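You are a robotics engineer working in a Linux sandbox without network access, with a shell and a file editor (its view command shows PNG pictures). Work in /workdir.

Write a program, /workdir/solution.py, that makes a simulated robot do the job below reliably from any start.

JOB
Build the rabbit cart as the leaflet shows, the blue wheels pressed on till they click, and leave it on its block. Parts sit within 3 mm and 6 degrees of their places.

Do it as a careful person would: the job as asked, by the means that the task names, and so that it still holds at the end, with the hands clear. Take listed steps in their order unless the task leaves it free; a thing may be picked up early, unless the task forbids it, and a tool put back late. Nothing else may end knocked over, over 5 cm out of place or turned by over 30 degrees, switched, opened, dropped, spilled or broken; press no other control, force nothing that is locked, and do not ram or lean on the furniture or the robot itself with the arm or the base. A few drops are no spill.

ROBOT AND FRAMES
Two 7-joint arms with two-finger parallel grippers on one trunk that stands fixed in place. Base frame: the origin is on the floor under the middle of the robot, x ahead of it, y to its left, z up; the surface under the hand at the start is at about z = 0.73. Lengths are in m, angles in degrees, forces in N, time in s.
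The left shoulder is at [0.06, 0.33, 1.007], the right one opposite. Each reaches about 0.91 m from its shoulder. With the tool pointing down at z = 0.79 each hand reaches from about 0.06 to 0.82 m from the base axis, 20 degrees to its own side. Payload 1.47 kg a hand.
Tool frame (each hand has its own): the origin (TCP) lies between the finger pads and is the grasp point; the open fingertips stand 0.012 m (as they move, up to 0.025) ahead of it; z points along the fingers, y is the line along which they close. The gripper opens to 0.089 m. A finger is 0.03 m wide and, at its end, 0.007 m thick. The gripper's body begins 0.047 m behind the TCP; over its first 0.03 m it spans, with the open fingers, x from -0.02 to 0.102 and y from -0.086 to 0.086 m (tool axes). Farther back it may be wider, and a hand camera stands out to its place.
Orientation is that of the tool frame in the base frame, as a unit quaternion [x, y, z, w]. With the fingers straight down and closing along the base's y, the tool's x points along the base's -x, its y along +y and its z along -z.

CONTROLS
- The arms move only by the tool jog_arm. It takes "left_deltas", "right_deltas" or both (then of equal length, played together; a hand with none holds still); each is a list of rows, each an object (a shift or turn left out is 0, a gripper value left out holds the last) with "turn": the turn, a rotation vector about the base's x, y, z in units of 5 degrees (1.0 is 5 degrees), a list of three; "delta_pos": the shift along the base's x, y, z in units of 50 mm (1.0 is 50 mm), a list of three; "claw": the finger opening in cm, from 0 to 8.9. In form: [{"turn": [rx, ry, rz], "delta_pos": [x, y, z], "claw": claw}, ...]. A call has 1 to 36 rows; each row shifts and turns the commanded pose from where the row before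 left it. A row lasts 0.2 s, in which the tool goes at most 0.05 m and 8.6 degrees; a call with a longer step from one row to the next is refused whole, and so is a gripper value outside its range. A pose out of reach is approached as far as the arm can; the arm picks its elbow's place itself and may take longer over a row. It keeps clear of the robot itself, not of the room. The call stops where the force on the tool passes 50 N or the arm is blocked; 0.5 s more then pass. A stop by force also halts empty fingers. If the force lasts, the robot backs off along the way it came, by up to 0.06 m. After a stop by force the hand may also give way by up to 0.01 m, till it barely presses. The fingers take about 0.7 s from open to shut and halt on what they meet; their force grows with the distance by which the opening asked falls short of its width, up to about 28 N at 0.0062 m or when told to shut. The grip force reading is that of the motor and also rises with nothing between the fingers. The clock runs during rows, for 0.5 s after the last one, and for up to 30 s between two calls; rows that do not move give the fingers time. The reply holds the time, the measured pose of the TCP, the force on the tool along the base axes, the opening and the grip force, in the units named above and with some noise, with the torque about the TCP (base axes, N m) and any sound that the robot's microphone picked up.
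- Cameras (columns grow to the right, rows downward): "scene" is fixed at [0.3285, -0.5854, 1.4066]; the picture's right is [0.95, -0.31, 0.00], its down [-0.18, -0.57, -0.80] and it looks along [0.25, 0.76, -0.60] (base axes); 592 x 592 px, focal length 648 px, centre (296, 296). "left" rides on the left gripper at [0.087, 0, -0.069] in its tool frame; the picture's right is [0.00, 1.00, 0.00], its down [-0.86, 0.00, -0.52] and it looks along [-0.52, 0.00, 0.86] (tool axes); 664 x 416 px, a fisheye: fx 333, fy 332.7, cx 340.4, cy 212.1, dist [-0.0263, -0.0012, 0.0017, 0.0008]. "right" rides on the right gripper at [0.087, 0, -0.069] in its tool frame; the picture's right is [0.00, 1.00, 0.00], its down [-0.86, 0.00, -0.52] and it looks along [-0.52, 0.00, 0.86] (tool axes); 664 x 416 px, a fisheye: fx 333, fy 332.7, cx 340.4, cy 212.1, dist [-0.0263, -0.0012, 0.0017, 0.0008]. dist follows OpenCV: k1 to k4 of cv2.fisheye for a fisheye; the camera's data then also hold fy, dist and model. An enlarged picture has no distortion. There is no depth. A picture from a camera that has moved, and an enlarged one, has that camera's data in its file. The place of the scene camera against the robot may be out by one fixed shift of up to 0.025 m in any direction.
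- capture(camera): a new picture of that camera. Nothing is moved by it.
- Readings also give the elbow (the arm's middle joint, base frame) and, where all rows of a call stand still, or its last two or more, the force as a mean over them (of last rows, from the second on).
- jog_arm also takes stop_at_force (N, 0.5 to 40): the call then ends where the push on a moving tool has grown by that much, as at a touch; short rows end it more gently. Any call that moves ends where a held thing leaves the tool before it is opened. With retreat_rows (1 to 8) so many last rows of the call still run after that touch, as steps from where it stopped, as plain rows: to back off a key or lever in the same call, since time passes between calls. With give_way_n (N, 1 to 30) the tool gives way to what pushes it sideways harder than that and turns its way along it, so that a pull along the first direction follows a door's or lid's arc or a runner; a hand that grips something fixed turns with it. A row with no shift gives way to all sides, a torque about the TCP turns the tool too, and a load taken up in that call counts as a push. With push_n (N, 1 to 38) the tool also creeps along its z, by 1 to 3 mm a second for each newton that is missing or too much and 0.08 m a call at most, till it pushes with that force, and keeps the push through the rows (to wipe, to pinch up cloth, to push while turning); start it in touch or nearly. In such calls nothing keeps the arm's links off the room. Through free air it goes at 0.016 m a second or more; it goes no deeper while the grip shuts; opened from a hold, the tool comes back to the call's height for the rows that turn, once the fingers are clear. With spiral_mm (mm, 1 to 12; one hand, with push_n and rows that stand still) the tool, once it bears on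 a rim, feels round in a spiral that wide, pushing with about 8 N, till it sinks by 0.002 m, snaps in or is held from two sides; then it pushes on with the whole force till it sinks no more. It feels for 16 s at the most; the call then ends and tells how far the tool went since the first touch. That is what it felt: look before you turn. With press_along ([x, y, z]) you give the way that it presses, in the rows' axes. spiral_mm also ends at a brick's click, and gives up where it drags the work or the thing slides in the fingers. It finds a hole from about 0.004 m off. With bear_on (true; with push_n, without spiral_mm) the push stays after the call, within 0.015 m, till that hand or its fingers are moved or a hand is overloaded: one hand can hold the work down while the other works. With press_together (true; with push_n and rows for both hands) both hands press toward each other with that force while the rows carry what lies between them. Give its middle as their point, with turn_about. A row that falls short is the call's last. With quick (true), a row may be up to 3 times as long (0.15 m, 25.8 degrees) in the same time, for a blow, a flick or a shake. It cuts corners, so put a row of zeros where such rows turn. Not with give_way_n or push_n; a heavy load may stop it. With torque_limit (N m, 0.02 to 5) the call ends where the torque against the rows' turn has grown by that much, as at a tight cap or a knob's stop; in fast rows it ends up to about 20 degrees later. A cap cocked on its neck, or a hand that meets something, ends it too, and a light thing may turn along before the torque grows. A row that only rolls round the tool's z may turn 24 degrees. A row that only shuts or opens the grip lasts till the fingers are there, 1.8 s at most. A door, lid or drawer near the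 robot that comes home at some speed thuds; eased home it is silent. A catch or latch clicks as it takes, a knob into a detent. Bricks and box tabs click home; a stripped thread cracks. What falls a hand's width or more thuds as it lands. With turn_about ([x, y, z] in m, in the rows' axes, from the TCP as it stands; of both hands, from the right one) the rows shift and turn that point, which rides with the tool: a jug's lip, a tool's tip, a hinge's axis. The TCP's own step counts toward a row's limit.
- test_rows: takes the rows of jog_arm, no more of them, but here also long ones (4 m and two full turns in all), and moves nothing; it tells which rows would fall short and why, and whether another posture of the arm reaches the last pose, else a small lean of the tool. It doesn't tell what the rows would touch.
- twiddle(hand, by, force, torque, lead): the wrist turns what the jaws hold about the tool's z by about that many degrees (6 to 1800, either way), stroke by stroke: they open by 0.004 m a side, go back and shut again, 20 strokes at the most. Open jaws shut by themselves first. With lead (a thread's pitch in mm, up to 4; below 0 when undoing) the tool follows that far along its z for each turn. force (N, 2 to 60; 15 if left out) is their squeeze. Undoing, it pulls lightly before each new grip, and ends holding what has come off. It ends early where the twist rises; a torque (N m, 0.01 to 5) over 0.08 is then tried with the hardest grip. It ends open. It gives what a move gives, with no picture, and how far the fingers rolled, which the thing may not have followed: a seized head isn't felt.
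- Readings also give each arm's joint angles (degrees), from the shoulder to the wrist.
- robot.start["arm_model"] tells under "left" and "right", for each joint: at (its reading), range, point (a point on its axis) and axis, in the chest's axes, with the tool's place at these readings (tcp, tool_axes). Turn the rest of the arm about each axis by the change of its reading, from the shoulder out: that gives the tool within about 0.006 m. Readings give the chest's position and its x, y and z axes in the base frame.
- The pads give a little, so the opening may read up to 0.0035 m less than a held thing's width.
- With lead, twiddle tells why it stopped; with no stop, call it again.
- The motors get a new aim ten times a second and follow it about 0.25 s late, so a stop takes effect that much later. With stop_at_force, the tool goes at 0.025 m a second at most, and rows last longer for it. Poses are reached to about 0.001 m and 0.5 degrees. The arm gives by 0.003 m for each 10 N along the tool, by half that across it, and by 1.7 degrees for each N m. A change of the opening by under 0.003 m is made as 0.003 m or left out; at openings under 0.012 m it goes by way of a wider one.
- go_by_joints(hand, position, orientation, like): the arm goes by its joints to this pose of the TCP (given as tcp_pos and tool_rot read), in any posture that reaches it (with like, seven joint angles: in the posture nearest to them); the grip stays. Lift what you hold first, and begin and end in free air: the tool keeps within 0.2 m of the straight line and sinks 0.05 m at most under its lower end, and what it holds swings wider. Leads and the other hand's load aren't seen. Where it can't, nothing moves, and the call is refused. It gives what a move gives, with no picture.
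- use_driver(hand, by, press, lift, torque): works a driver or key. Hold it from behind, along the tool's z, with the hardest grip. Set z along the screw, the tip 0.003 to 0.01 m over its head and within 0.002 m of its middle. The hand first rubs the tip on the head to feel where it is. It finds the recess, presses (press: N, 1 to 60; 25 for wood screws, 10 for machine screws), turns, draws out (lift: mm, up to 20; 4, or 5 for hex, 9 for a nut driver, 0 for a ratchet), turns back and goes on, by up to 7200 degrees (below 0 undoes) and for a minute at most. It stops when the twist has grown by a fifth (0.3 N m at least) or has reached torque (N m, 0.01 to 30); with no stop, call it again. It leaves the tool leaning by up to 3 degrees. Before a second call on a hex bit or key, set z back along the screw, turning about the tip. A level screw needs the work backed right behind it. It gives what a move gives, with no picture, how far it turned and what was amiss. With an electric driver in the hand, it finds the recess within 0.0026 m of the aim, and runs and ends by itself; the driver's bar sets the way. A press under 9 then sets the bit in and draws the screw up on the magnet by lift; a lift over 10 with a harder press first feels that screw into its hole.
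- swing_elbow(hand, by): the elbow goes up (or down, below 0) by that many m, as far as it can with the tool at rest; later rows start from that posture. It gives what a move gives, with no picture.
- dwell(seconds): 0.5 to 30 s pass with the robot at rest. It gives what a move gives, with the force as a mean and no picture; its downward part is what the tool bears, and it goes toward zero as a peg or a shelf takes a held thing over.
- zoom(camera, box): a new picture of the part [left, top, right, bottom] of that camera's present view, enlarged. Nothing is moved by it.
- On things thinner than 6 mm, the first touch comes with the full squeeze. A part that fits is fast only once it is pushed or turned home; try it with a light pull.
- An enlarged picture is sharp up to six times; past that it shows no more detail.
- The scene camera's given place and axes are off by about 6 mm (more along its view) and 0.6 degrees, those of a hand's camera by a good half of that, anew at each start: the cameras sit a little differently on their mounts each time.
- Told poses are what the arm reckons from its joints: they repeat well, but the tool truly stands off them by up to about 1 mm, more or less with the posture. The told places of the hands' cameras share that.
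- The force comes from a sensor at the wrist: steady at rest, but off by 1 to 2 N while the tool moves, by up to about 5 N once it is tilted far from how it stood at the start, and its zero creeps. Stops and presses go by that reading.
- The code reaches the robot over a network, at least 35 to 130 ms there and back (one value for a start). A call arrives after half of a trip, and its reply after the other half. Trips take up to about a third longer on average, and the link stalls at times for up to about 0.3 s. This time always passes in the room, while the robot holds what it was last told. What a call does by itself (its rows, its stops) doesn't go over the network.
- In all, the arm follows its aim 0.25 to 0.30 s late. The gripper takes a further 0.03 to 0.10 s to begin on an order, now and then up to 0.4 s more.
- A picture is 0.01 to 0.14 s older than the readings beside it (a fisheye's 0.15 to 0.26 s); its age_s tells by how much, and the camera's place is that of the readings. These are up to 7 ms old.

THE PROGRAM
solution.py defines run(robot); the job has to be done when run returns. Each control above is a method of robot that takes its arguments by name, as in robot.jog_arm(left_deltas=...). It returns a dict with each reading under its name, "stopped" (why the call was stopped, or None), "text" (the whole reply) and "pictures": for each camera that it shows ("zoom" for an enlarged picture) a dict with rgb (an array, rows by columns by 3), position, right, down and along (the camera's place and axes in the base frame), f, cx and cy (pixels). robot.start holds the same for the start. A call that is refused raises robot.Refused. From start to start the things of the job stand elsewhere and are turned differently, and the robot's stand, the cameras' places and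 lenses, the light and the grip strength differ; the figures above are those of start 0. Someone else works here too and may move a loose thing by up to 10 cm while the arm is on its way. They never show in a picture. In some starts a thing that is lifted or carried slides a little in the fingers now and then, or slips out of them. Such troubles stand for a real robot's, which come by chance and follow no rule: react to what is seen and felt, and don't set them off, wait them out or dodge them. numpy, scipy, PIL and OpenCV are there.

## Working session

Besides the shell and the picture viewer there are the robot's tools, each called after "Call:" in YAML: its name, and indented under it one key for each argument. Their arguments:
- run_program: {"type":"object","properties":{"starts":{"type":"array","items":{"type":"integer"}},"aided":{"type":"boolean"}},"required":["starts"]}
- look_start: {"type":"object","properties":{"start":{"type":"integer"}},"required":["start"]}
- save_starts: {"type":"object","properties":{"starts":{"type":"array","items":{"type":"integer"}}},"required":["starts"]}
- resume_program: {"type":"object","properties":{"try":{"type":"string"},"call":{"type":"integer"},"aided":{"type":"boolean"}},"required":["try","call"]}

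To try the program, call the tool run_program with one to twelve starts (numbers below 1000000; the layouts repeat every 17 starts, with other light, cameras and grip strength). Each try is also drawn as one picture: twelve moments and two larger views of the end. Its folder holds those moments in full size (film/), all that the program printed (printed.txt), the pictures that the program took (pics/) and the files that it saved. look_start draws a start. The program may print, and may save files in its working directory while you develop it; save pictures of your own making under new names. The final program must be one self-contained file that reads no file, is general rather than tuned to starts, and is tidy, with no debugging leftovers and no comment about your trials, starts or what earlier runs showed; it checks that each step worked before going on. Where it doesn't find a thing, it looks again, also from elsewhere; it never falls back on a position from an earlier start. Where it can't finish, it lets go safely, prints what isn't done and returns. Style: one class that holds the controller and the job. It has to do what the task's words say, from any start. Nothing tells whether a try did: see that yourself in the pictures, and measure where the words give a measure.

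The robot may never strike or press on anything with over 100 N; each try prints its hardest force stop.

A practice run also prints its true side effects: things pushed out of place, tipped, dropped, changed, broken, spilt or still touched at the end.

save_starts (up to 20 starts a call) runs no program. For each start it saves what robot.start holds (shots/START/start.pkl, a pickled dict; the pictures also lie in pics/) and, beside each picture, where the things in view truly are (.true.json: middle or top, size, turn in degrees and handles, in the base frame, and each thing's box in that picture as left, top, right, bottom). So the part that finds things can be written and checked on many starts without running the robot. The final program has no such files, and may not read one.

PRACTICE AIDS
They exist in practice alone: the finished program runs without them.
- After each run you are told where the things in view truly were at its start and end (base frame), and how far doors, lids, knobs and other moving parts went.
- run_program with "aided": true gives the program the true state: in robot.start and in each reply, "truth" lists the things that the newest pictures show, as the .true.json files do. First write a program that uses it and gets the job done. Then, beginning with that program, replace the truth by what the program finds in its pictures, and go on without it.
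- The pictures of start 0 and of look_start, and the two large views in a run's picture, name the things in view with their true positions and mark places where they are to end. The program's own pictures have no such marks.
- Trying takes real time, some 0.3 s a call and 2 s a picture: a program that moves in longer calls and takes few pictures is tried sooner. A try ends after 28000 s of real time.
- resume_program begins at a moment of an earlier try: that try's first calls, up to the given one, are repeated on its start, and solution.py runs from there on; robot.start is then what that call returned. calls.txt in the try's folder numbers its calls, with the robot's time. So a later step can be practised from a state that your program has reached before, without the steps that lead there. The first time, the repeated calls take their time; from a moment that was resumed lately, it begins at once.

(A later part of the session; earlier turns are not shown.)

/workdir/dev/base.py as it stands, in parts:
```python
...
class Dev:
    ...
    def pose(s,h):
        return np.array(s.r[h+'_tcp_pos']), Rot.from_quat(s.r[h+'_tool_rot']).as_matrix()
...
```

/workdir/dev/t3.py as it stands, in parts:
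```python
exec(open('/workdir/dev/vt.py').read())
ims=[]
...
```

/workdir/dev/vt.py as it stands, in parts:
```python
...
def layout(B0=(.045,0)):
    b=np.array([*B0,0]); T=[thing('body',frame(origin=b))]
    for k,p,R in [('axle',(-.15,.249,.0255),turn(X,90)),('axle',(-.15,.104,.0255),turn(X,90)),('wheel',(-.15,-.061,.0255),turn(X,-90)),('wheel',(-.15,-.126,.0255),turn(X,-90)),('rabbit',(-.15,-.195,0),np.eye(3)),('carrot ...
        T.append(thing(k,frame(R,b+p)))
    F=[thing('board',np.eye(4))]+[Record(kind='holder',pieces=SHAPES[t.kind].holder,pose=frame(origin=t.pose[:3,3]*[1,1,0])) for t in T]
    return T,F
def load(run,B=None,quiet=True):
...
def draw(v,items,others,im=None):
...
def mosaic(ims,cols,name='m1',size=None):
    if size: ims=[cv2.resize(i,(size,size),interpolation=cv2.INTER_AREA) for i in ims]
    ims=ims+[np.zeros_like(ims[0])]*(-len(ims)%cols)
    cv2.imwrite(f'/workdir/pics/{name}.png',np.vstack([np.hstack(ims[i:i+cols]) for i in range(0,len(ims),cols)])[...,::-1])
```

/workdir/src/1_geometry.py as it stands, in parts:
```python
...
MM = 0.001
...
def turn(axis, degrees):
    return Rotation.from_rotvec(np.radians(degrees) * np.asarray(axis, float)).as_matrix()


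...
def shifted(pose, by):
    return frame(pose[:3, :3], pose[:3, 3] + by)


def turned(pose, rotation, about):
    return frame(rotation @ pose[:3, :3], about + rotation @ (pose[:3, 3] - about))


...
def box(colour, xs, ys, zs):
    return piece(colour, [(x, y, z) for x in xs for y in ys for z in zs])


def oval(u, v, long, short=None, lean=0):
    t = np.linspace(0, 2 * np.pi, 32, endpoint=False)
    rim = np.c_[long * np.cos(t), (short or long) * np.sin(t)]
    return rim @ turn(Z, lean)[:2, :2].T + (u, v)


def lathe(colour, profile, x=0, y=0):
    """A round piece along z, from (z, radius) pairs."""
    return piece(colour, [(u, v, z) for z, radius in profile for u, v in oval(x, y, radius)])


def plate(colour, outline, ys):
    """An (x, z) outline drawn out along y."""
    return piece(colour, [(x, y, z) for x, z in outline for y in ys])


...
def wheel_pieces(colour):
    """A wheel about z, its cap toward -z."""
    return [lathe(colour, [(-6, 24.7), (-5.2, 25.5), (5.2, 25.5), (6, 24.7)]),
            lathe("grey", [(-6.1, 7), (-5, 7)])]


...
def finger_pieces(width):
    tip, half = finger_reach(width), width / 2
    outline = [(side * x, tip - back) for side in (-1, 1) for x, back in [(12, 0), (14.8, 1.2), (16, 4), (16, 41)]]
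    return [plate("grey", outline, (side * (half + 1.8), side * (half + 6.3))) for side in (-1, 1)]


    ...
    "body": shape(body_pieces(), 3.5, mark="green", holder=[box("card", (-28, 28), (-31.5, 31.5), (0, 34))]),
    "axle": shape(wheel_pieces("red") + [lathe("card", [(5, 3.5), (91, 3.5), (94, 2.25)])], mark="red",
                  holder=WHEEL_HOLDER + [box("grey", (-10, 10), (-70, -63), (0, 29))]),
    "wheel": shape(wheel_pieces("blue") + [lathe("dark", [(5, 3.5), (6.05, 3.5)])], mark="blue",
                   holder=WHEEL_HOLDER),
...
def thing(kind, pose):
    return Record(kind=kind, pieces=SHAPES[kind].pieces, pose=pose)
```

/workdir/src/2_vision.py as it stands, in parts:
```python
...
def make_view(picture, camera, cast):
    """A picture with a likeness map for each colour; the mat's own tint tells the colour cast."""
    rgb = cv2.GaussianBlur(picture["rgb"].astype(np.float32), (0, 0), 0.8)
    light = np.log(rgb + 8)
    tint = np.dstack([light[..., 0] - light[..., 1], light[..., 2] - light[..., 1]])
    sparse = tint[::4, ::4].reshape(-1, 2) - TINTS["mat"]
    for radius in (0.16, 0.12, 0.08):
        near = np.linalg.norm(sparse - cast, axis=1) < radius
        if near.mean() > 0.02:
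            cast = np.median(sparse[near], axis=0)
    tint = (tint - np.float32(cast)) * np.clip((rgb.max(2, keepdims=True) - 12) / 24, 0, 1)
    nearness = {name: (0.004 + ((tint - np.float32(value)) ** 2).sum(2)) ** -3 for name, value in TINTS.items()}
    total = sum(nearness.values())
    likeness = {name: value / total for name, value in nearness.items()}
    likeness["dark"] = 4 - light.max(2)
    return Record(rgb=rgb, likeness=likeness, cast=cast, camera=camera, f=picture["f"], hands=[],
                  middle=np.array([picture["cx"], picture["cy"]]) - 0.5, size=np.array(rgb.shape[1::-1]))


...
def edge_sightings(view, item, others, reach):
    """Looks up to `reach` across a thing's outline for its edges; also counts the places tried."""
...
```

View /workdir/pics/m1.png

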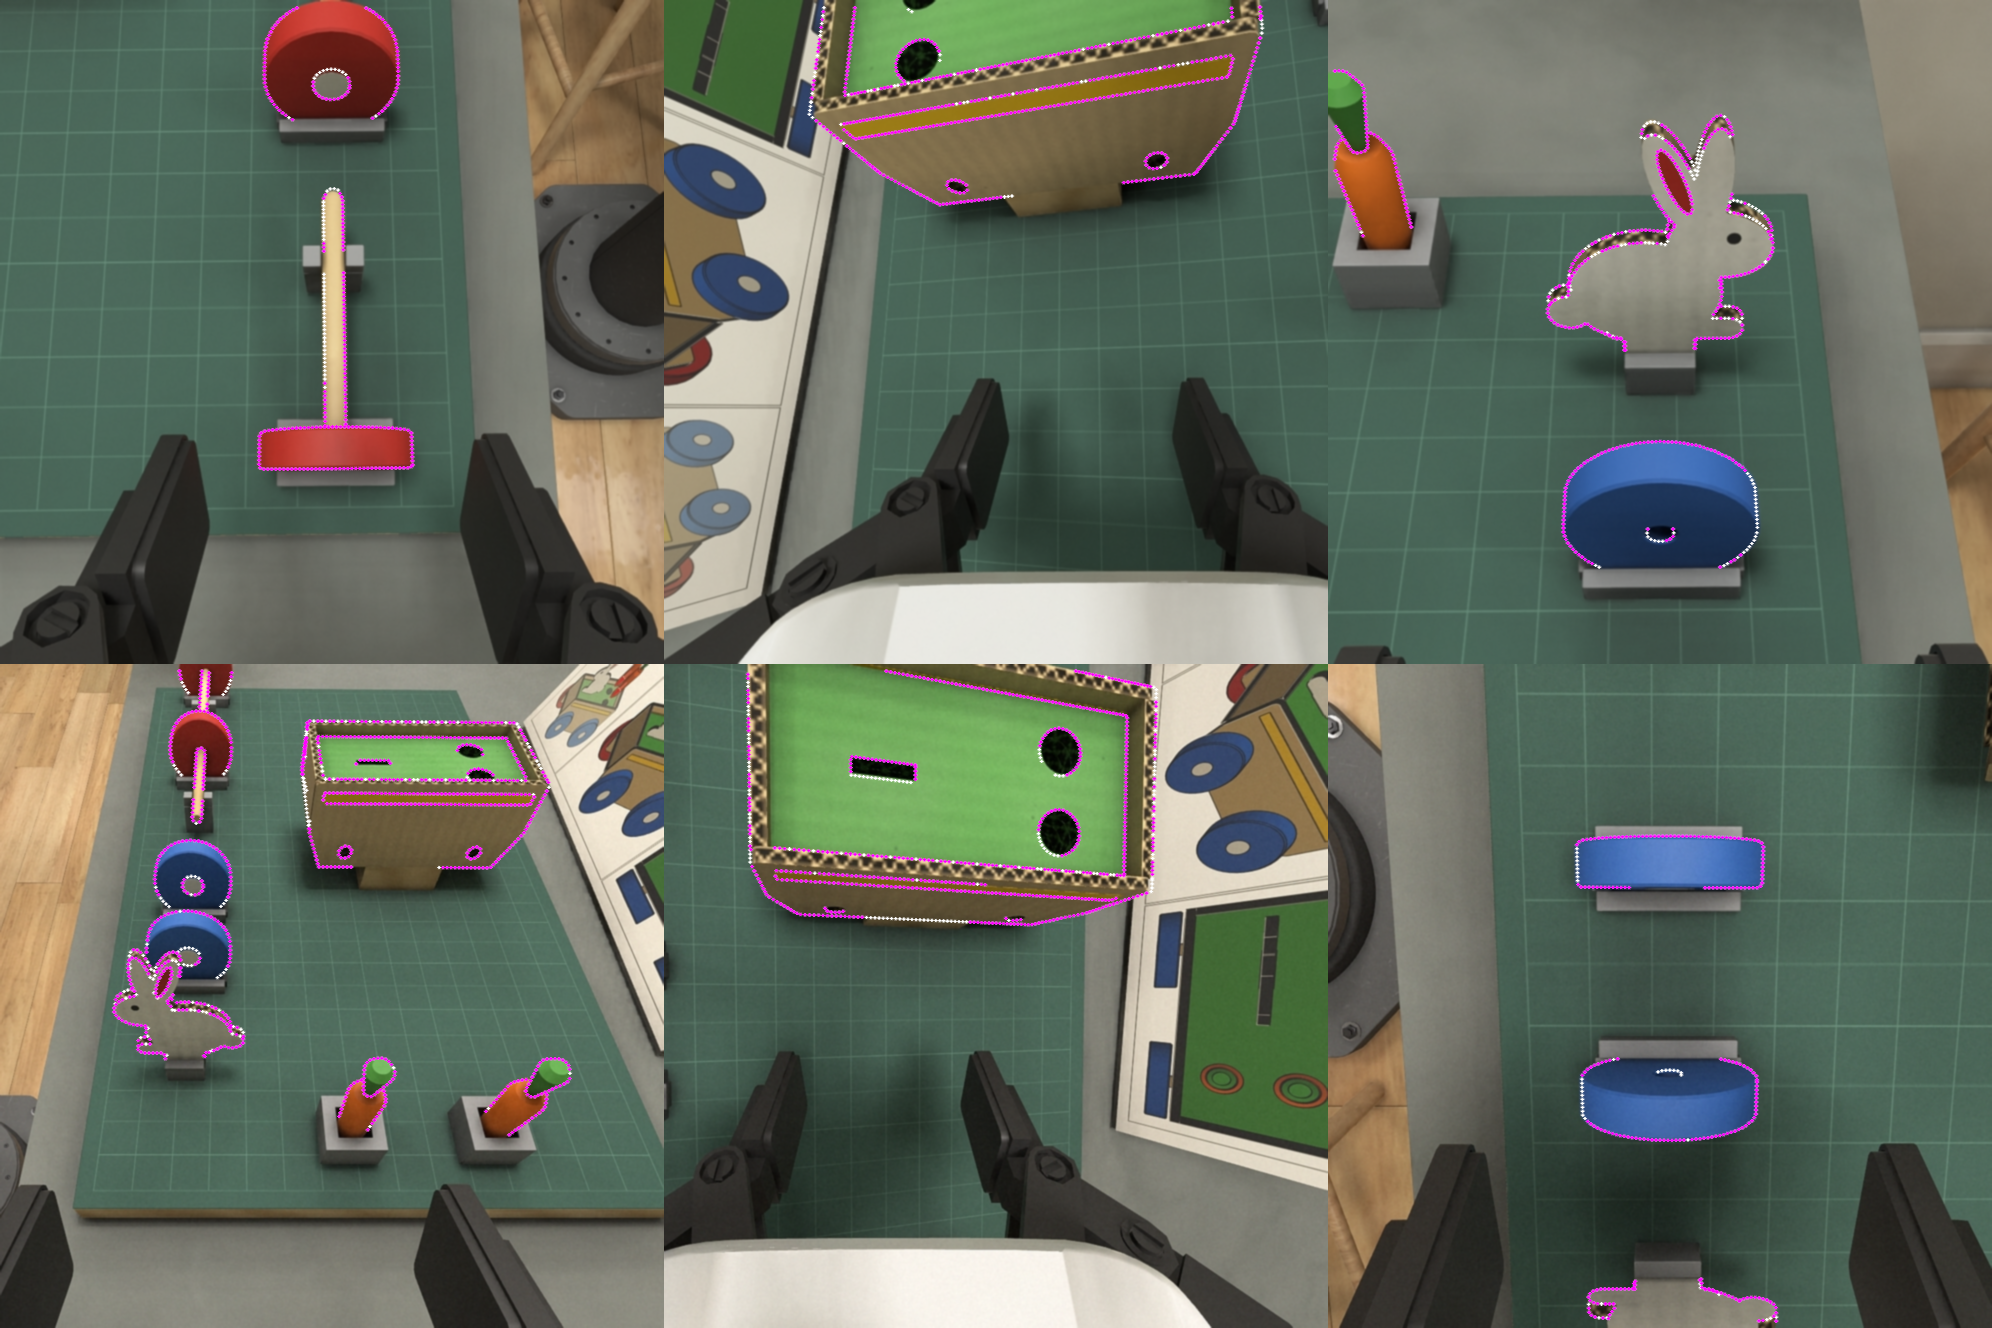

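```bash
cd /workdir; cat > dev/dims.py <<'E'
exec(open('/workdir/dev/vt.py').read())
OFF=np.array([.17,.16,-.12])*MM
def resid(make,p,cases):
    """cases: (index of item in make(p), view, others)"""
    items=make(p); out=[]
    for i,v,oth in cases:
        it=items[i]; oth=oth+[x for x in items if x is not it]
        seen,n=edge_sightings(v,it,oth,.001)
        out.append(np.c_[(seen[:,:3]*seen[:,3:6]).sum(1)-seen[:,6],seen[:,7]])
    return np.vstack(out)
def cost(make,p,cases):
    r=resid(make,p,cases); return np.mean(np.log1p((r[:,0]/r[:,1])**2))
def tune(make,p,cases,rounds=(.3,.2,.12,.08,.06),only=None):
    p=dict(p); c=cost(make,p,cases); print('start %.3f'%c)
    for h in rounds:
        for k in (only or p):
            a,b=[cost(make,{**p,k:p[k]+s*h},cases) for s in(-1,1)]
            d=np.clip((a-b)/2/max(a+b-2*c,1e-6),-2,2)*h
            c2=cost(make,{**p,k:p[k]+d},cases)
            if c2<c: p[k]+=d; c=c2
        print('%.3f'%c,{k:round(float(v),2) for k,v in p.items()},flush=True)
    return p
E
cat > dev/t4.py <<'E'
exec(open('/workdir/dev/dims.py').read())
T,F=layout()
for t in T+F[1:]: t.pose=shifted(t.pose,OFF)
VS=[load(f'016_start{s}') for s in (0,7,13)]
def wp(c,p): return [lathe(c,[(-p['h'],p['R']-p['c']),(-p['h']+p['c'],p['R']),(p['h']-p['c'],p['R']),(p['h'],p['R']-p['c'])]),lathe('grey',[(-p['h']-p['ch'],p['cr']),(-5,p['cr'])])]
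if sys.argv[1]=='w':
    def make(p): return [Record(pieces=wp('blue',p)+[lathe('dark',[(5,p['hr']),(p['h']+.03,p['hr'])])],pose=shifted(T[i].pose,np.array([p['x'],p['y'],p['z']])*MM)) for i in(3,4)]
    cases=[(i,V[t],[T[5]]+F[3:]) for V in VS for i,t in((1,'Lrab'),(0,'Rblue'),(1,'Rblue'),(0,'Rrab'),(1,'Rrab'))]
    tune(make,dict(R=25.2,z=0,h=6,c=.8,y=0,x=0,cr=7,ch=.1,hr=3.5),cases)
else:
    def make(p): return [Record(pieces=wp('red',p)+[lathe('card',[(5,p['r']),(p['L']-p['tl'],p['r']),(p['L'],p['tr'])])],pose=shifted(turned(T[i].pose,turn(X,p['t']),T[i].pose[:3,3]),np.array([p['x'],p['y'],p['z']])*MM)) for i in(1,2)]
    cases=[(i,V[t],F[:4]+T[3:4]) for V in VS for i,t in((0,'Laxle'),(1,'Laxle'),(1,'Rrab'),(0,'Lmid'),(1,'Lmid'),(1,'Rmid'))]
    tune(make,dict(R=25.2,z=0,h=6,c=.8,y=0,x=0,cr=7,ch=.1,r=3.5,L=94,tl=3,tr=2.25,t=0),cases)
E
export OMP_NUM_THREADS=1; (time python dev/t4.py w > /tmp/w.txt) 2>&1 | grep real & python dev/t4.py a; wait; cat /tmp/w.txt; python - <<'E'
import json
for t in json.load(open('/workdir/shots/0/pics/000_scene.true.json'))['things'] if isinstance(json.load(open('/workdir/shots/0/pics/000_scene.true.json')),dict) else json.load(open('/workdir/shots/0/pics/000_scene.true.json')): print(t)
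E
```

```text
start 1.501
0.465 {'R': 25.8, 'z': 0.6, 'h': 6.05, 'c': 0.8, 'y': 0.0, 'x': 0.0, 'cr': 7.3, 'ch': -0.5, 'r': 4.1, 'L': 94.0, 'tl': 2.58, 'tr': 2.2, 't': 0.18}
0.299 {'R': 25.83, 'z': 0.34, 'h': 6.05, 'c': 0.68, 'y': 0.0, 'x': 0.02, 'cr': 7.3, 'ch': -0.5, 'r': 3.88, 'L': 94.4, 'tl': 2.56, 'tr': 2.2, 't': 0.18}
0.262 {'R': 25.87, 'z': 0.29, 'h': 6.02, 'c': 0.68, 'y': -0.01, 'x': 0.02, 'cr': 7.3, 'ch': -0.5, 'r': 3.94, 'L': 94.4, 'tl': 2.57, 'tr': 2.25, 't': 0.17}
real	0m27.828s
0.256 {'R': 25.89, 'z': 0.26, 'h': 6.01, 'c': 0.69, 'y': -0.02, 'x': 0.02, 'cr': 7.3, 'ch': -0.5, 'r': 3.94, 'L': 94.38, 'tl': 2.57, 'tr': 2.25, 't': 0.16}
0.256 {'R': 25.89, 'z': 0.27, 'h': 6.01, 'c': 0.7, 'y': -0.02, 'x': 0.02, 'cr': 7.3, 'ch': -0.5, 'r': 3.94, 'L': 94.38, 'tl': 2.57, 'tr': 2.25, 't': 0.16}
start 2.318
0.712 {'R': 25.8, 'z': 0.54, 'h': 6.0, 'c': 0.8, 'y': 0.12, 'x': 0.02, 'cr': 7.0, 'ch': -0.5, 'hr': 3.5}
0.451 {'R': 25.92, 'z': 0.25, 'h': 6.0, 'c': 0.71, 'y': 0.11, 'x': 0.02, 'cr': 7.0, 'ch': -0.5, 'hr': 3.1}
0.402 {'R': 25.95, 'z': 0.17, 'h': 5.97, 'c': 0.71, 'y': 0.1, 'x': 0.02, 'cr': 7.0, 'ch': -0.5, 'hr': 3.1}
0.378 {'R': 25.99, 'z': 0.14, 'h': 5.96, 'c': 0.71, 'y': 0.09, 'x': 0.01, 'cr': 7.0, 'ch': -0.5, 'hr': 3.1}
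0.378 {'R': 25.99, 'z': 0.14, 'h': 5.96, 'c': 0.71, 'y': 0.09, 'x': 0.01, 'cr': 7.0, 'ch': -0.5, 'hr': 3.1}
{'name': 'red wheel axle', 'centre': [0.51, 0.255, 0.775], 'size': [0.051, 0.051, 0.1], 'yaw': 90.0, 'tilt': 90, 'foot_top_z': [0.75, 0.801], 'box': [211, 258, 243, 307]}
{'name': 'wooden carrot', 'centre': [0.6, -0.19, 0.787], 'size': [0.018, 0.018, 0.074], 'yaw': -90.0, 'tilt': 0, 'foot_top_z': [0.75, 0.824], 'box': [397, 463, 415, 505]}
{'name': 'red wheel axle', 'centre': [0.51, 0.11, 0.775], 'size': [0.051, 0.051, 0.1], 'yaw': 90.0, 'tilt': 90, 'foot_top_z': [0.75, 0.801], 'box': [231, 311, 269, 368]}
{'name': 'wooden carrot', 'centre': [0.675, -0.19, 0.787], 'size': [0.018, 0.018, 0.074], 'yaw': -90.0, 'tilt': 0, 'foot_top_z': [0.75, 0.824], 'box': [455, 447, 476, 488]}
{'name': 'rabbit driver', 'centre': [0.511, -0.145, 0.796], 'size': [0.005, 0.064, 0.093], 'yaw': -90.0, 'tilt': 0, 'foot_top_z': [0.75, 0.843], 'box': [290, 443, 344, 498]}
{'name': 'blue wheel', 'centre': [0.51, -0.011, 0.775], 'size': [0.051, 0.051, 0.012], 'yaw': -64.0, 'tilt': 90, 'foot_top_z': [0.75, 0.801], 'box': [262, 384, 302, 418]}
{'name': 'blue wheel', 'centre': [0.51, -0.076, 0.775], 'size': [0.051, 0.051, 0.012], 'yaw': -64.0, 'tilt': 90, 'foot_top_z': [0.75, 0.801], 'box': [276, 420, 319, 455]}
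{'name': 'cart body', 'centre': [0.66, 0.05, 0.798], 'size': [0.075, 0.144, 0.057], 'yaw': -90.0, 'tilt': 0, 'foot_top_z': [0.77, 0.827], 'box': [313, 296, 431, 378]}
{'name': 'cart board', 'centre': [0.615, 0.05, 0.757], 'size': [0.56, 0.32, 0.054], 'yaw': -90.0, 'tilt': 0, 'foot_top_z': [0.73, 0.784], 'box': [192, 250, 552, 584]}
```

```bash
cd /workdir; python - <<'E'
p='src/2_vision.py'; s=open(p).read()
s=s.replace('''    likeness["dark"] = 4 - light.max(2)
''','''    likeness["dark"], likeness["bright"] = 4 - light.max(2), light.max(2) - 4.5
''')
open(p,'w').write(s)
E
sed -i "s/tune(make,dict(R=25.2,z=0,h=6,c=.8,y=0,x=0,cr=7,ch=.1,hr=3.5),cases)/tune(make,dict(R=26,z=.1,h=6,c=.7,y=0.1,x=0,cr=7.3,ch=.1,hr=4.1),cases,only='R z h c y cr hr'.split())/; s/tune(make,dict(R=25.2,z=0,h=6,c=.8,y=0,x=0,cr=7,ch=.1,r=3.5,L=94,tl=3,tr=2.25,t=0),cases)/tune(make,dict(R=25.9,z=0.2,h=6,c=.7,y=0,x=0,cr=7.3,ch=.1,r=3.95,L=94.2,tl=2.5,tr=2.3,t=0.1),cases,only='R z h c y cr r L tl tr t'.split())/; s/lathe('card',\[(5,p/lathe('bright',[(5,p/" dev/t4.py
export OMP_NUM_THREADS=1; python dev/t4.py w > /tmp/w.txt & python dev/t4.py a | tail -1; wait; tail -1 /tmp/w.txt
python - <<'E'
import pickle
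for r in ('003','004','006','007','008','009','010','011','012','014','015'):
    try: log=pickle.load(open(f'/workdir/runs/{r}_start0/log.pkl','rb'))
    except Exception as e: print(r,e); continue
    print(r,[ '%s:%s%d'%(e['tag'],e['cam'][0],e['pic']['f']) for e in log])
E
```

```text
0.312 {'R': 25.93, 'z': 0.2, 'h': 6.03, 'c': 0.72, 'y': -0.02, 'x': 0.0, 'cr': 7.01, 'ch': 0.1, 'r': 3.95, 'L': 94.3, 'tl': 2.62, 'tr': 2.3, 't': 0.1}
0.412 {'R': 26.01, 'z': 0.1, 'h': 5.97, 'c': 0.69, 'y': 0.08, 'x': 0.0, 'cr': 7.06, 'ch': 0.1, 'hr': 4.11}
003 ['L_top:l333', 'L_topz:l626', 'L_side:l333', 'L_sidez:l414', 'L_side2:l333', 'L_side2z:l591', 'L_hole:l2477', 'R_top:r333', 'R_topz:r630', 'R_blue:r333', 'R_bluez:r1000', 'L_blue:l333', 'L_bluez:l2000', 'L_rabz:l1418', 'L_red:l333', 'L_redz:l1040']
004 ['fing60:l410', 'fing40:l410', 'fing20:l410', 'fing0:l410', 'fing89:l410']
006 ['pre0:l698', 'at0:l457', 'grip0:l457', 'held0:l456', 'front0:l376', 'tip0:l1837', 'in1_0:l369', 'in4_0:l371', 'pre1:l705', 'at1:l462', 'grip1:l461', 'held1:l461', 'front1:l375', 'tip1:l1837', 'in1_1:l369', 'in4_1:l370', 'bpre:r899', 'bheld:r818', 'bfront0:r667', 'bfront:r603', 'sc:s1328', 'bon:r609', 'bon2:r616']
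007 ['bheld:r818', 'bfront:r1004', 'bon:r971', 'bon2:r958', 'ron2:l1008']
008 []
009 ['bon2:r973']
010 ['bfront:r1004', 'bon2:r968']
011 ['rab1:r1026', 'rab1t:r2477', 'rab1g:r573', 'car1:r1159', 'car1g:r545', 'rab2:r1095', 'rab2g:r557', 'rab3:r782', 'rab4:r477', 'rab5:r479', 'rab5c:r333', 'Lr1:l847', 'Lr1z:l2477', 'Lr1g:l407', 'Rr1:r1779', 'Rr1g:r390', 'Lr2z:l2477', 'Lr3z:l2477']
012 ['cpre0:r975', 'cat0:r613', 'cheld0:r678', 'Lc0:l907', 'Lcg0:l363', 'Rc0:r872', 'Rcg0:r371', 'S0:s2097', 'Ld0:l907', 'Sd0:s2097', 'Le0:l907', 'cpre1:r978', 'cat1:r613', 'cheld1:r677', 'Lc1:l1006', 'Lcg1:l415', 'Rc1:r864', 'Rcg1:r371', 'S1:s2097', 'Ld1:l1006', 'Sd1:s2097', 'Le1:l1006']
014 ['side:l550', 'sidez:l1105', 'sidec:l333', 'front64:l550', 'front64z:l1133', 'front0z:l1133', 'front89z:l1133', 'back:l550', 'side2:l550', 'side3:l480']
015 ['L0:l2477', 'L1:l2477', 'L2:l2477', 'L3:l2477']
```

```bash
cd /workdir; python - <<'E'
p='src/1_geometry.py'; s=open(p).read()
s=s.replace("[(-6, 24.7), (-5.2, 25.5), (5.2, 25.5), (6, 24.7)]","[(-6, 25.3), (-5.3, 26), (5.3, 26), (6, 25.3)]")
s=s.replace('lathe("card", [(5, 3.5), (91, 3.5), (94, 2.25)])','lathe("bright", [(5, 3.95), (91.6, 3.95), (94.2, 2.3)])')
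s=s.replace('[(5, 3.5), (6.05, 3.5)]','[(5, 4.1), (6.05, 4.1)]')
open(p,'w').write(s)
E
cat > dev/t5.py <<'E'
exec(open('/workdir/dev/dims.py').read())
T,F=layout()
for t in T+F[1:]: t.pose=shifted(t.pose,OFF)
VS=[load(f'016_start{s}') for s in (0,7)]; V11=load('011_start0',(.66,.05),quiet=sys.argv[1]!='r')
if sys.argv[1]=='r':
    def make(p):
        o=lambda n,lean=0:oval(p[n+'u'],p[n+'v'],p[n+'a'],p.get(n+'b'),p.get(n+'l',0)*3)
        outlines = [[(-8.4, 0), (8.4, 0), (p['tab'], 3.3), (p['tab'], 22), (-p['tab'], 22), (-p['tab'], 3.3)],np.vstack([o('f'),oval(12,p['fv'],p['fa'])]),np.maximum(o('b'),(-50,p['cut'])),o('t'),o('h'),o('e'),o('g')]
        h=p['th']
        layers = [("grey", (-h, -h+.1)), ("card", (-h+.1, h-.1)), ("grey", (h-.1, h))]
        return [Record(pose=T[5].pose,pieces=[plate(c,ol,ys) for ol in outlines for c,ys in layers]+[plate('red',o('r'),(s*2.3,s*(h+.1))) for s in(-1,1)])]
    p=dict(tab=11,th=2.5,cut=20,fu=-20.7,fv=24.3,fa=4.3,bu=4.2,bv=38.5,ba=22.2,bb=19.5,tu=26.7,tv=31.5,ta=6.4,hu=-16.5,hv=56.8,ha=14.5,hb=11.5,hl=3.3,eu=-14,ev=77,ea=16,eb=4.8,el=31,gu=-3.7,gv=76,ga=16.5,gb=5.7,gl=22.7,ru=-4,rv=77.4,ra=10.5,rb=2.5,rl=22.7)
    cases=[(0,V[t],F[5:7]+T[4:5]) for V in VS for t in('Lrab','Rrab')]+[(0,V11['rab1'],F[5:7])]
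    p=tune(make,p,cases,rounds=(.4,.25,.15,.1))
    it=make(p)[0]; mosaic([draw(v,[it],o) for _,v,o in cases[:2]+cases[-1:]],3)
else:
    def make(p): return [Record(pose=T[i].pose,pieces=[lathe("orange", [(0, 1), (8, p['r0']), (p['z1'], p['r1']), (p['z2'], p['r2'])]),lathe("green", [(p['z2'], p['r3']), (p['z4'], p['r4']), (p['z5'], p['r5'])])]) for i in(6,7)]
    cases=[(i,V[t],F[7:]) for V in VS for i,t in((0,'Lrab'),(0,'Rrab'),(1,'Rrab'))]+[(0,V11['car1'],F[7:])]
    tune(make,dict(r0=7.5,z1=47,r1=9,z2=52,r2=6.8,r3=2.6,z4=70,r4=6.5,z5=74,r5=4),cases)
    def make(p):
        wall = [(side * x, z) for side in (-1, 1) for x, z in [(p['wx'], p['z0']), (p['L'], p['z1']), (p['L'], p['top'])]]
        D=p['deck'];W=p['W']
        pieces = [plate("card", [(x, min(max(z, 34), D-.1)) for x, z in wall], (-33, 33)),box("green", (-p['Li'], p['Li']), (-p['Wi'], p['Wi']), (69, D)),box("dark", (p['s0'], p['s1']), (-p['sw'], p['sw']), (69, D+.05))]
        for side in (-1, 1):
            pieces += [plate("card", wall, (side * p['Wi'], side * W)),box("card", (side * p['Li'], side * p['L']), (-33, 33), (60, p['top'])),
                   box("yellow", (-p['yx'], p['yx']), (side * 37, side * (W+p['yt'])), (p['y0'], p['y1'])),lathe("dark", [(69, p['cr']), (D+.05, p['cr'])], p['cx'], side * p['cy'])]
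            pieces += [plate("dark", oval(x, p['hz'], p['hr']), (side * 37, side * (W+.05))) for x in (-p['hx'], p['hx'])]
        return [Record(pose=T[0].pose,pieces=pieces)]
    cases=[(0,V[t],F[:2]) for V in VS for t in('Lbody','Rbody','Rrab')]
    tune(make,dict(wx=61.7,z0=20,L=72,z1=46,top=77,deck=70,W=37.5,Li=67,Wi=32.5,s0=-41.15,s1=-18.85,sw=2.7,yx=66,yt=.3,y0=65,y1=71.15,cr=8.4,cx=38,cy=15,hz=31.3,hr=4.4,hx=45),cases,rounds=(.2,.15,.1))
E
export OMP_NUM_THREADS=1; python dev/t5.py b > /tmp/w.txt & python dev/t5.py r | cut -c1-700; wait; cat /tmp/w.txt
```

```text
rab1     cast [ 0.06 -0.01] agree 1.00 492 dt [ 4.48 -1.35 -5.9 ] dr [-0.22 -0.46  0.01] 0.20s
rab1t    cast [ 0.07 -0.  ] agree 1.00 46 dt [ 4.8  -1.48 -5.62] dr [-0.23 -0.53  0.  ] 0.17s
rab1g    cast [ 0.06 -0.01] agree 0.97 824 dt [ 4.61 -1.31 -5.77] dr [-0.21 -0.48  0.04] 0.16s
car1     cast [ 0.06 -0.01] agree 1.00 437 dt [ 4.72 -1.5  -5.58] dr [-0.2  -0.5   0.04] 0.18s
car1g    cast [ 0.06 -0.01] agree 0.98 977 dt [ 4.73 -1.62 -5.65] dr [-0.23 -0.5   0.02] 0.10s
rab2     cast [ 0.06 -0.01] agree 1.00 353 dt [ 4.   -2.1  -5.69] dr [-0.03 -0.47  0.13] 0.10s
rab2g    cast [ 0.06 -0.01] agree 0.99 718 dt [ 3.99 -1.91 -5.8 ] dr [ 0.   -0.46  0.18] 0.09s
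rab3     cast [ 0.06 -0.01] agree 1.00 410 dt [ 3.8  -1.86 -5.75] dr [-0.01 -0.47  0.17] 0.10s
rab4     cast [ 0.07 -0.01] agree 0.99 412 dt [ 3.81 -1.65 -5.81] dr [-0.01 -0.47  0.17] 0.10s
rab5     cast [ 0.06 -0.01] agree 0.99 684 dt [ 3.89 -1.76 -6.16] dr [-0.02 -0.43  0.19] 0.09s
Lr1      cast [ 0.04 -0.  ] agree 1.00 396 dt [-2.04 -0.04 -4.2 ] dr [-0.2   0.14  0.25] 0.14s
Lr1z     cast [0. 0.] agree 0.00 0 dt [-2.04 -0.04 -4.2 ] dr [-0.2   0.14  0.25] 0.00s
Lr1g     cast [ 0.04 -0.  ] agree 0.98 803 dt [-1.89 -0.06 -4.09] dr [-0.19  0.13  0.26] 0.10s
Rr1      cast [0. 0.] agree 0.00 0 dt [ 3.9  -1.76 -6.16] dr [-0.02 -0.43  0.19] 0.00s
Rr1g     cast [ 0.06 -0.01] agree 1.00 1161 dt [ 3.98 -2.01 -5.8 ] dr [-0.01 -0.47  0.17] 0.11s
Lr2z     cast [0. 0.] agree 0.00 0 dt [-1.89 -0.06 -4.09] dr [-0.19  0.13  0.26] 0.00s
Lr3z     cast [0. 0.] agree 0.00 0 dt [-1.89 -0.06 -4.09] dr [-0.19  0.13  0.26] 0.00s
start 1.672
1.197 {'tab': 11.0, 'th': 2.44, 'cut': 19.46, 'fu': -20.7, 'fv': 24.28, 'fa': 4.3, 'bu': 4.19, 'bv': 38.47, 'ba': 22.3, 'bb': 19.5, 'tu': 25.9, 'tv': 30.7, 'ta': 6.4, 'hu': -16.5, 'hv': 56.0, 'ha': 14.7, 'hb': 11.64, 'hl': 4.1, 'eu': -13.95, 'ev': 77.0, 'ea': 16.0, 'eb': 4.92, 'el': 31.08, 'gu': -4.5, 'gv': 75.4, 'ga': 17.3, 'gb': 5.68, 'gl': 22.6, 'ru': -4.0, 'rv': 77.33, 'ra': 10.13, 'rb': 2.18, 'rl': 22.66}
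1.038 {'tab': 11.0, 'th': 2.48, 'cut': 18.96, 'fu': -20.7, 'fv': 24.28, 'fa': 4.3, 'bu': 4.17, 'bv': 38.47, 'ba': 22.34, 'bb': 19.5, 'tu': 25.9, 'tv': 30.78, 'ta': 6.4, 'hu': -16.6, 'hv': 56.0, 'ha': 14.71, 'hb': 11.64, 'hl': 4.1, 'eu': -13.95, 'ev': 77.0, 'ea': 15.92, 'eb': 4.99, 'el': 31.18, 'gu': -4.5, 'gv': 75.41, 'ga': 17.3, 'gb': 5.68, 'gl': 22.59, 'ru': -4.19, 'rv': 77.27, 'ra': 10.56, 'rb': 2.18, 'rl': 22.66}
1.014 {'tab': 11.0, 'th': 2.48, 'cut': 18.96, 'fu': -20.77, 'fv': 24.25, 'fa': 4.3, 'bu': 4.17, 'bv': 38.47, 'ba': 22.34, 'bb': 19.5, 'tu': 25.77, 'tv': 30.78, 'ta': 6.4, 'hu': -16.6, 'hv': 56.0, 'ha': 14.71, 'hb': 11.64, 'hl': 4.1, 'eu': -13.94, 'ev': 77.0, 'ea': 15.89, 'eb': 4.99, 'el': 31.16, 'gu': -4.49, 'gv': 75.41, 'ga': 17.3, 'gb': 5.67, 'gl': 22.59, 'ru': -4.19, 'rv': 77.28, 'ra': 10.45, 'rb': 2.18, 'rl': 22.66}
0.994 {'tab': 11.0, 'th': 2.48, 'cut': 18.96, 'fu': -20.77, 'fv': 24.25, 'fa': 4.3, 'bu': 4.17, 'bv': 38.47, 'ba': 22.34, 'bb': 19.49, 'tu': 25.77, 'tv': 30.78, 'ta': 6.4, 'hu': -16.6, 'hv': 56.0, 'ha': 14.71, 'hb': 11.64, 'hl': 4.1, 'eu': -13.94, 'ev': 77.01, 'ea': 15.89, 'eb': 4.99, 'el': 31.16, 'gu': -4.48, 'gv': 75.41, 'ga': 17.3, 'gb': 5.67, 'gl': 22.59, 'ru': -4.17, 'rv': 77.32, 'ra': 10.45, 'rb': 2.18, 'rl': 22.66}
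start 0.572
0.400 {'r0': 7.94, 'z1': 46.86, 'r1': 9.02, 'z2': 52.6, 'r2': 6.69, 'r3': 2.62, 'z4': 70.14, 'r4': 6.49, 'z5': 74.19, 'r5': 4.0}
0.331 {'r0': 7.79, 'z1': 46.86, 'r1': 9.08, 'z2': 52.31, 'r2': 6.92, 'r3': 2.57, 'z4': 70.14, 'r4': 6.49, 'z5': 74.19, 'r5': 4.0}
0.289 {'r0': 7.55, 'z1': 46.62, 'r1': 9.16, 'z2': 52.31, 'r2': 6.92, 'r3': 2.57, 'z4': 70.2, 'r4': 6.48, 'z5': 74.19, 'r5': 4.0}
0.251 {'r0': 7.55, 'z1': 46.46, 'r1': 9.16, 'z2': 52.23, 'r2': 6.87, 'r3': 2.55, 'z4': 70.2, 'r4': 6.48, 'z5': 74.16, 'r5': 4.01}
0.246 {'r0': 7.55, 'z1': 46.42, 'r1': 9.17, 'z2': 52.2, 'r2': 6.87, 'r3': 2.53, 'z4': 70.19, 'r4': 6.48, 'z5': 74.15, 'r5': 4.02}
start 0.929
0.660 {'wx': 62.1, 'z0': 20.03, 'L': 72.0, 'z1': 45.6, 'top': 77.16, 'deck': 70.06, 'W': 37.24, 'Li': 66.99, 'Wi': 32.5, 's0': -41.03, 's1': -18.72, 'sw': 2.59, 'yx': 65.96, 'yt': 0.27, 'y0': 65.04, 'y1': 70.75, 'cr': 8.33, 'cx': 38.11, 'cy': 14.96, 'hz': 30.95, 'hr': 4.22, 'hx': 45.07}
0.593 {'wx': 62.4, 'z0': 19.73, 'L': 72.04, 'z1': 45.3, 'top': 77.1, 'deck': 70.07, 'W': 37.28, 'Li': 66.97, 'Wi': 32.44, 's0': -40.99, 's1': -18.77, 'sw': 2.59, 'yx': 65.95, 'yt': 0.25, 'y0': 65.07, 'y1': 70.6, 'cr': 8.28, 'cx': 38.14, 'cy': 14.94, 'hz': 30.85, 'hr': 4.22, 'hx': 45.07}
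0.562 {'wx': 62.2, 'z0': 19.73, 'L': 72.05, 'z1': 45.29, 'top': 77.07, 'deck': 70.13, 'W': 37.31, 'Li': 66.92, 'Wi': 32.39, 's0': -41.01, 's1': -18.77, 'sw': 2.6, 'yx': 65.95, 'yt': 0.24, 'y0': 65.09, 'y1': 70.63, 'cr': 8.24, 'cx': 38.14, 'cy': 14.94, 'hz': 30.89, 'hr': 4.21, 'hx': 45.07}
```

View /workdir/pics/m1.png

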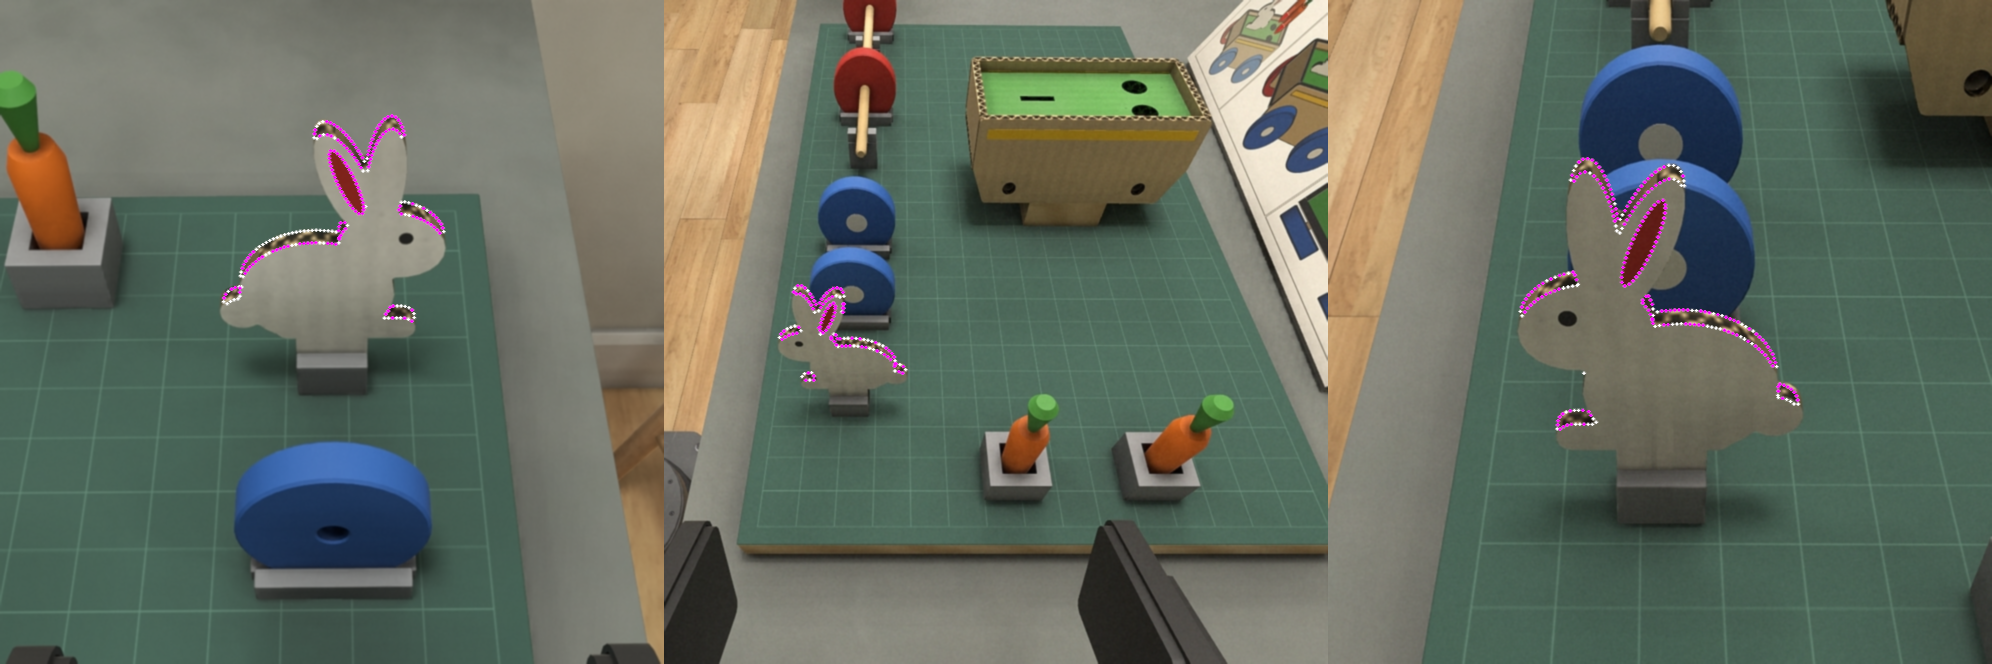

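```bash
cd /workdir; sed -i "s/F\[5:7\]+T\[4:5\]/F[:1]+F[5:7]+T[3:5]/; s/(0,V11\['rab1'\],F\[5:7\])/(0,V11['rab1'],F[:1]+F[5:7]+T[3:5])/; s/quiet=sys.argv\[1\]!='r'/quiet=True/; s/tu=26.7,tv=31.5/tu=26,tv=30.9/; s/hv=56.8,ha=14.5,hb=11.5,hl=3.3/hv=56.1,ha=14.7,hb=11.6,hl=4/; s/gu=-3.7,gv=76,ga=16.5/gu=-4.4,gv=75.5,ga=17.2/; s/rb=2.5/rb=2.2/" dev/t5.py
cat > dev/t6.py <<'E'
exec(open('/workdir/dev/vt.py').read())
ims=[]
for s in (0,5):
    V=load(f'016_start{s}')
    for t in('Lfing','Rfing','Lmid'):
        v=V[t]; v.hands=[]; print(t,v.width,v.ok)
        ims.append(draw(v,[Record(pieces=finger_pieces(v.width*1000),pose=v.tool)],[thing('board',np.eye(4))]))
mosaic(ims,3,'m2')
E
export OMP_NUM_THREADS=1; python dev/t6.py & python dev/t5.py r | tail -1| cut -c1-700; wait
```

```text
Lfing 0.0396 True
Rfing 0.0396 True
Lmid 0.0396 True
Lfing 0.04 True
Rfing 0.0396 True
Lmid 0.04 True
0.731 {'tab': 11.12, 'th': 2.47, 'cut': 19.52, 'fu': -21.11, 'fv': 24.24, 'fa': 4.26, 'bu': 4.26, 'bv': 38.35, 'ba': 22.34, 'bb': 19.53, 'tu': 26.76, 'tv': 31.16, 'ta': 6.21, 'hu': -16.59, 'hv': 56.19, 'ha': 14.67, 'hb': 11.33, 'hl': 3.23, 'eu': -13.97, 'ev': 77.04, 'ea': 15.88, 'eb': 5.0, 'el': 31.18, 'gu': -4.44, 'gv': 75.53, 'ga': 17.3, 'gb': 5.68, 'gl': 22.55, 'ru': -4.09, 'rv': 77.46, 'ra': 10.4, 'rb': 2.2, 'rl': 22.64}
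```

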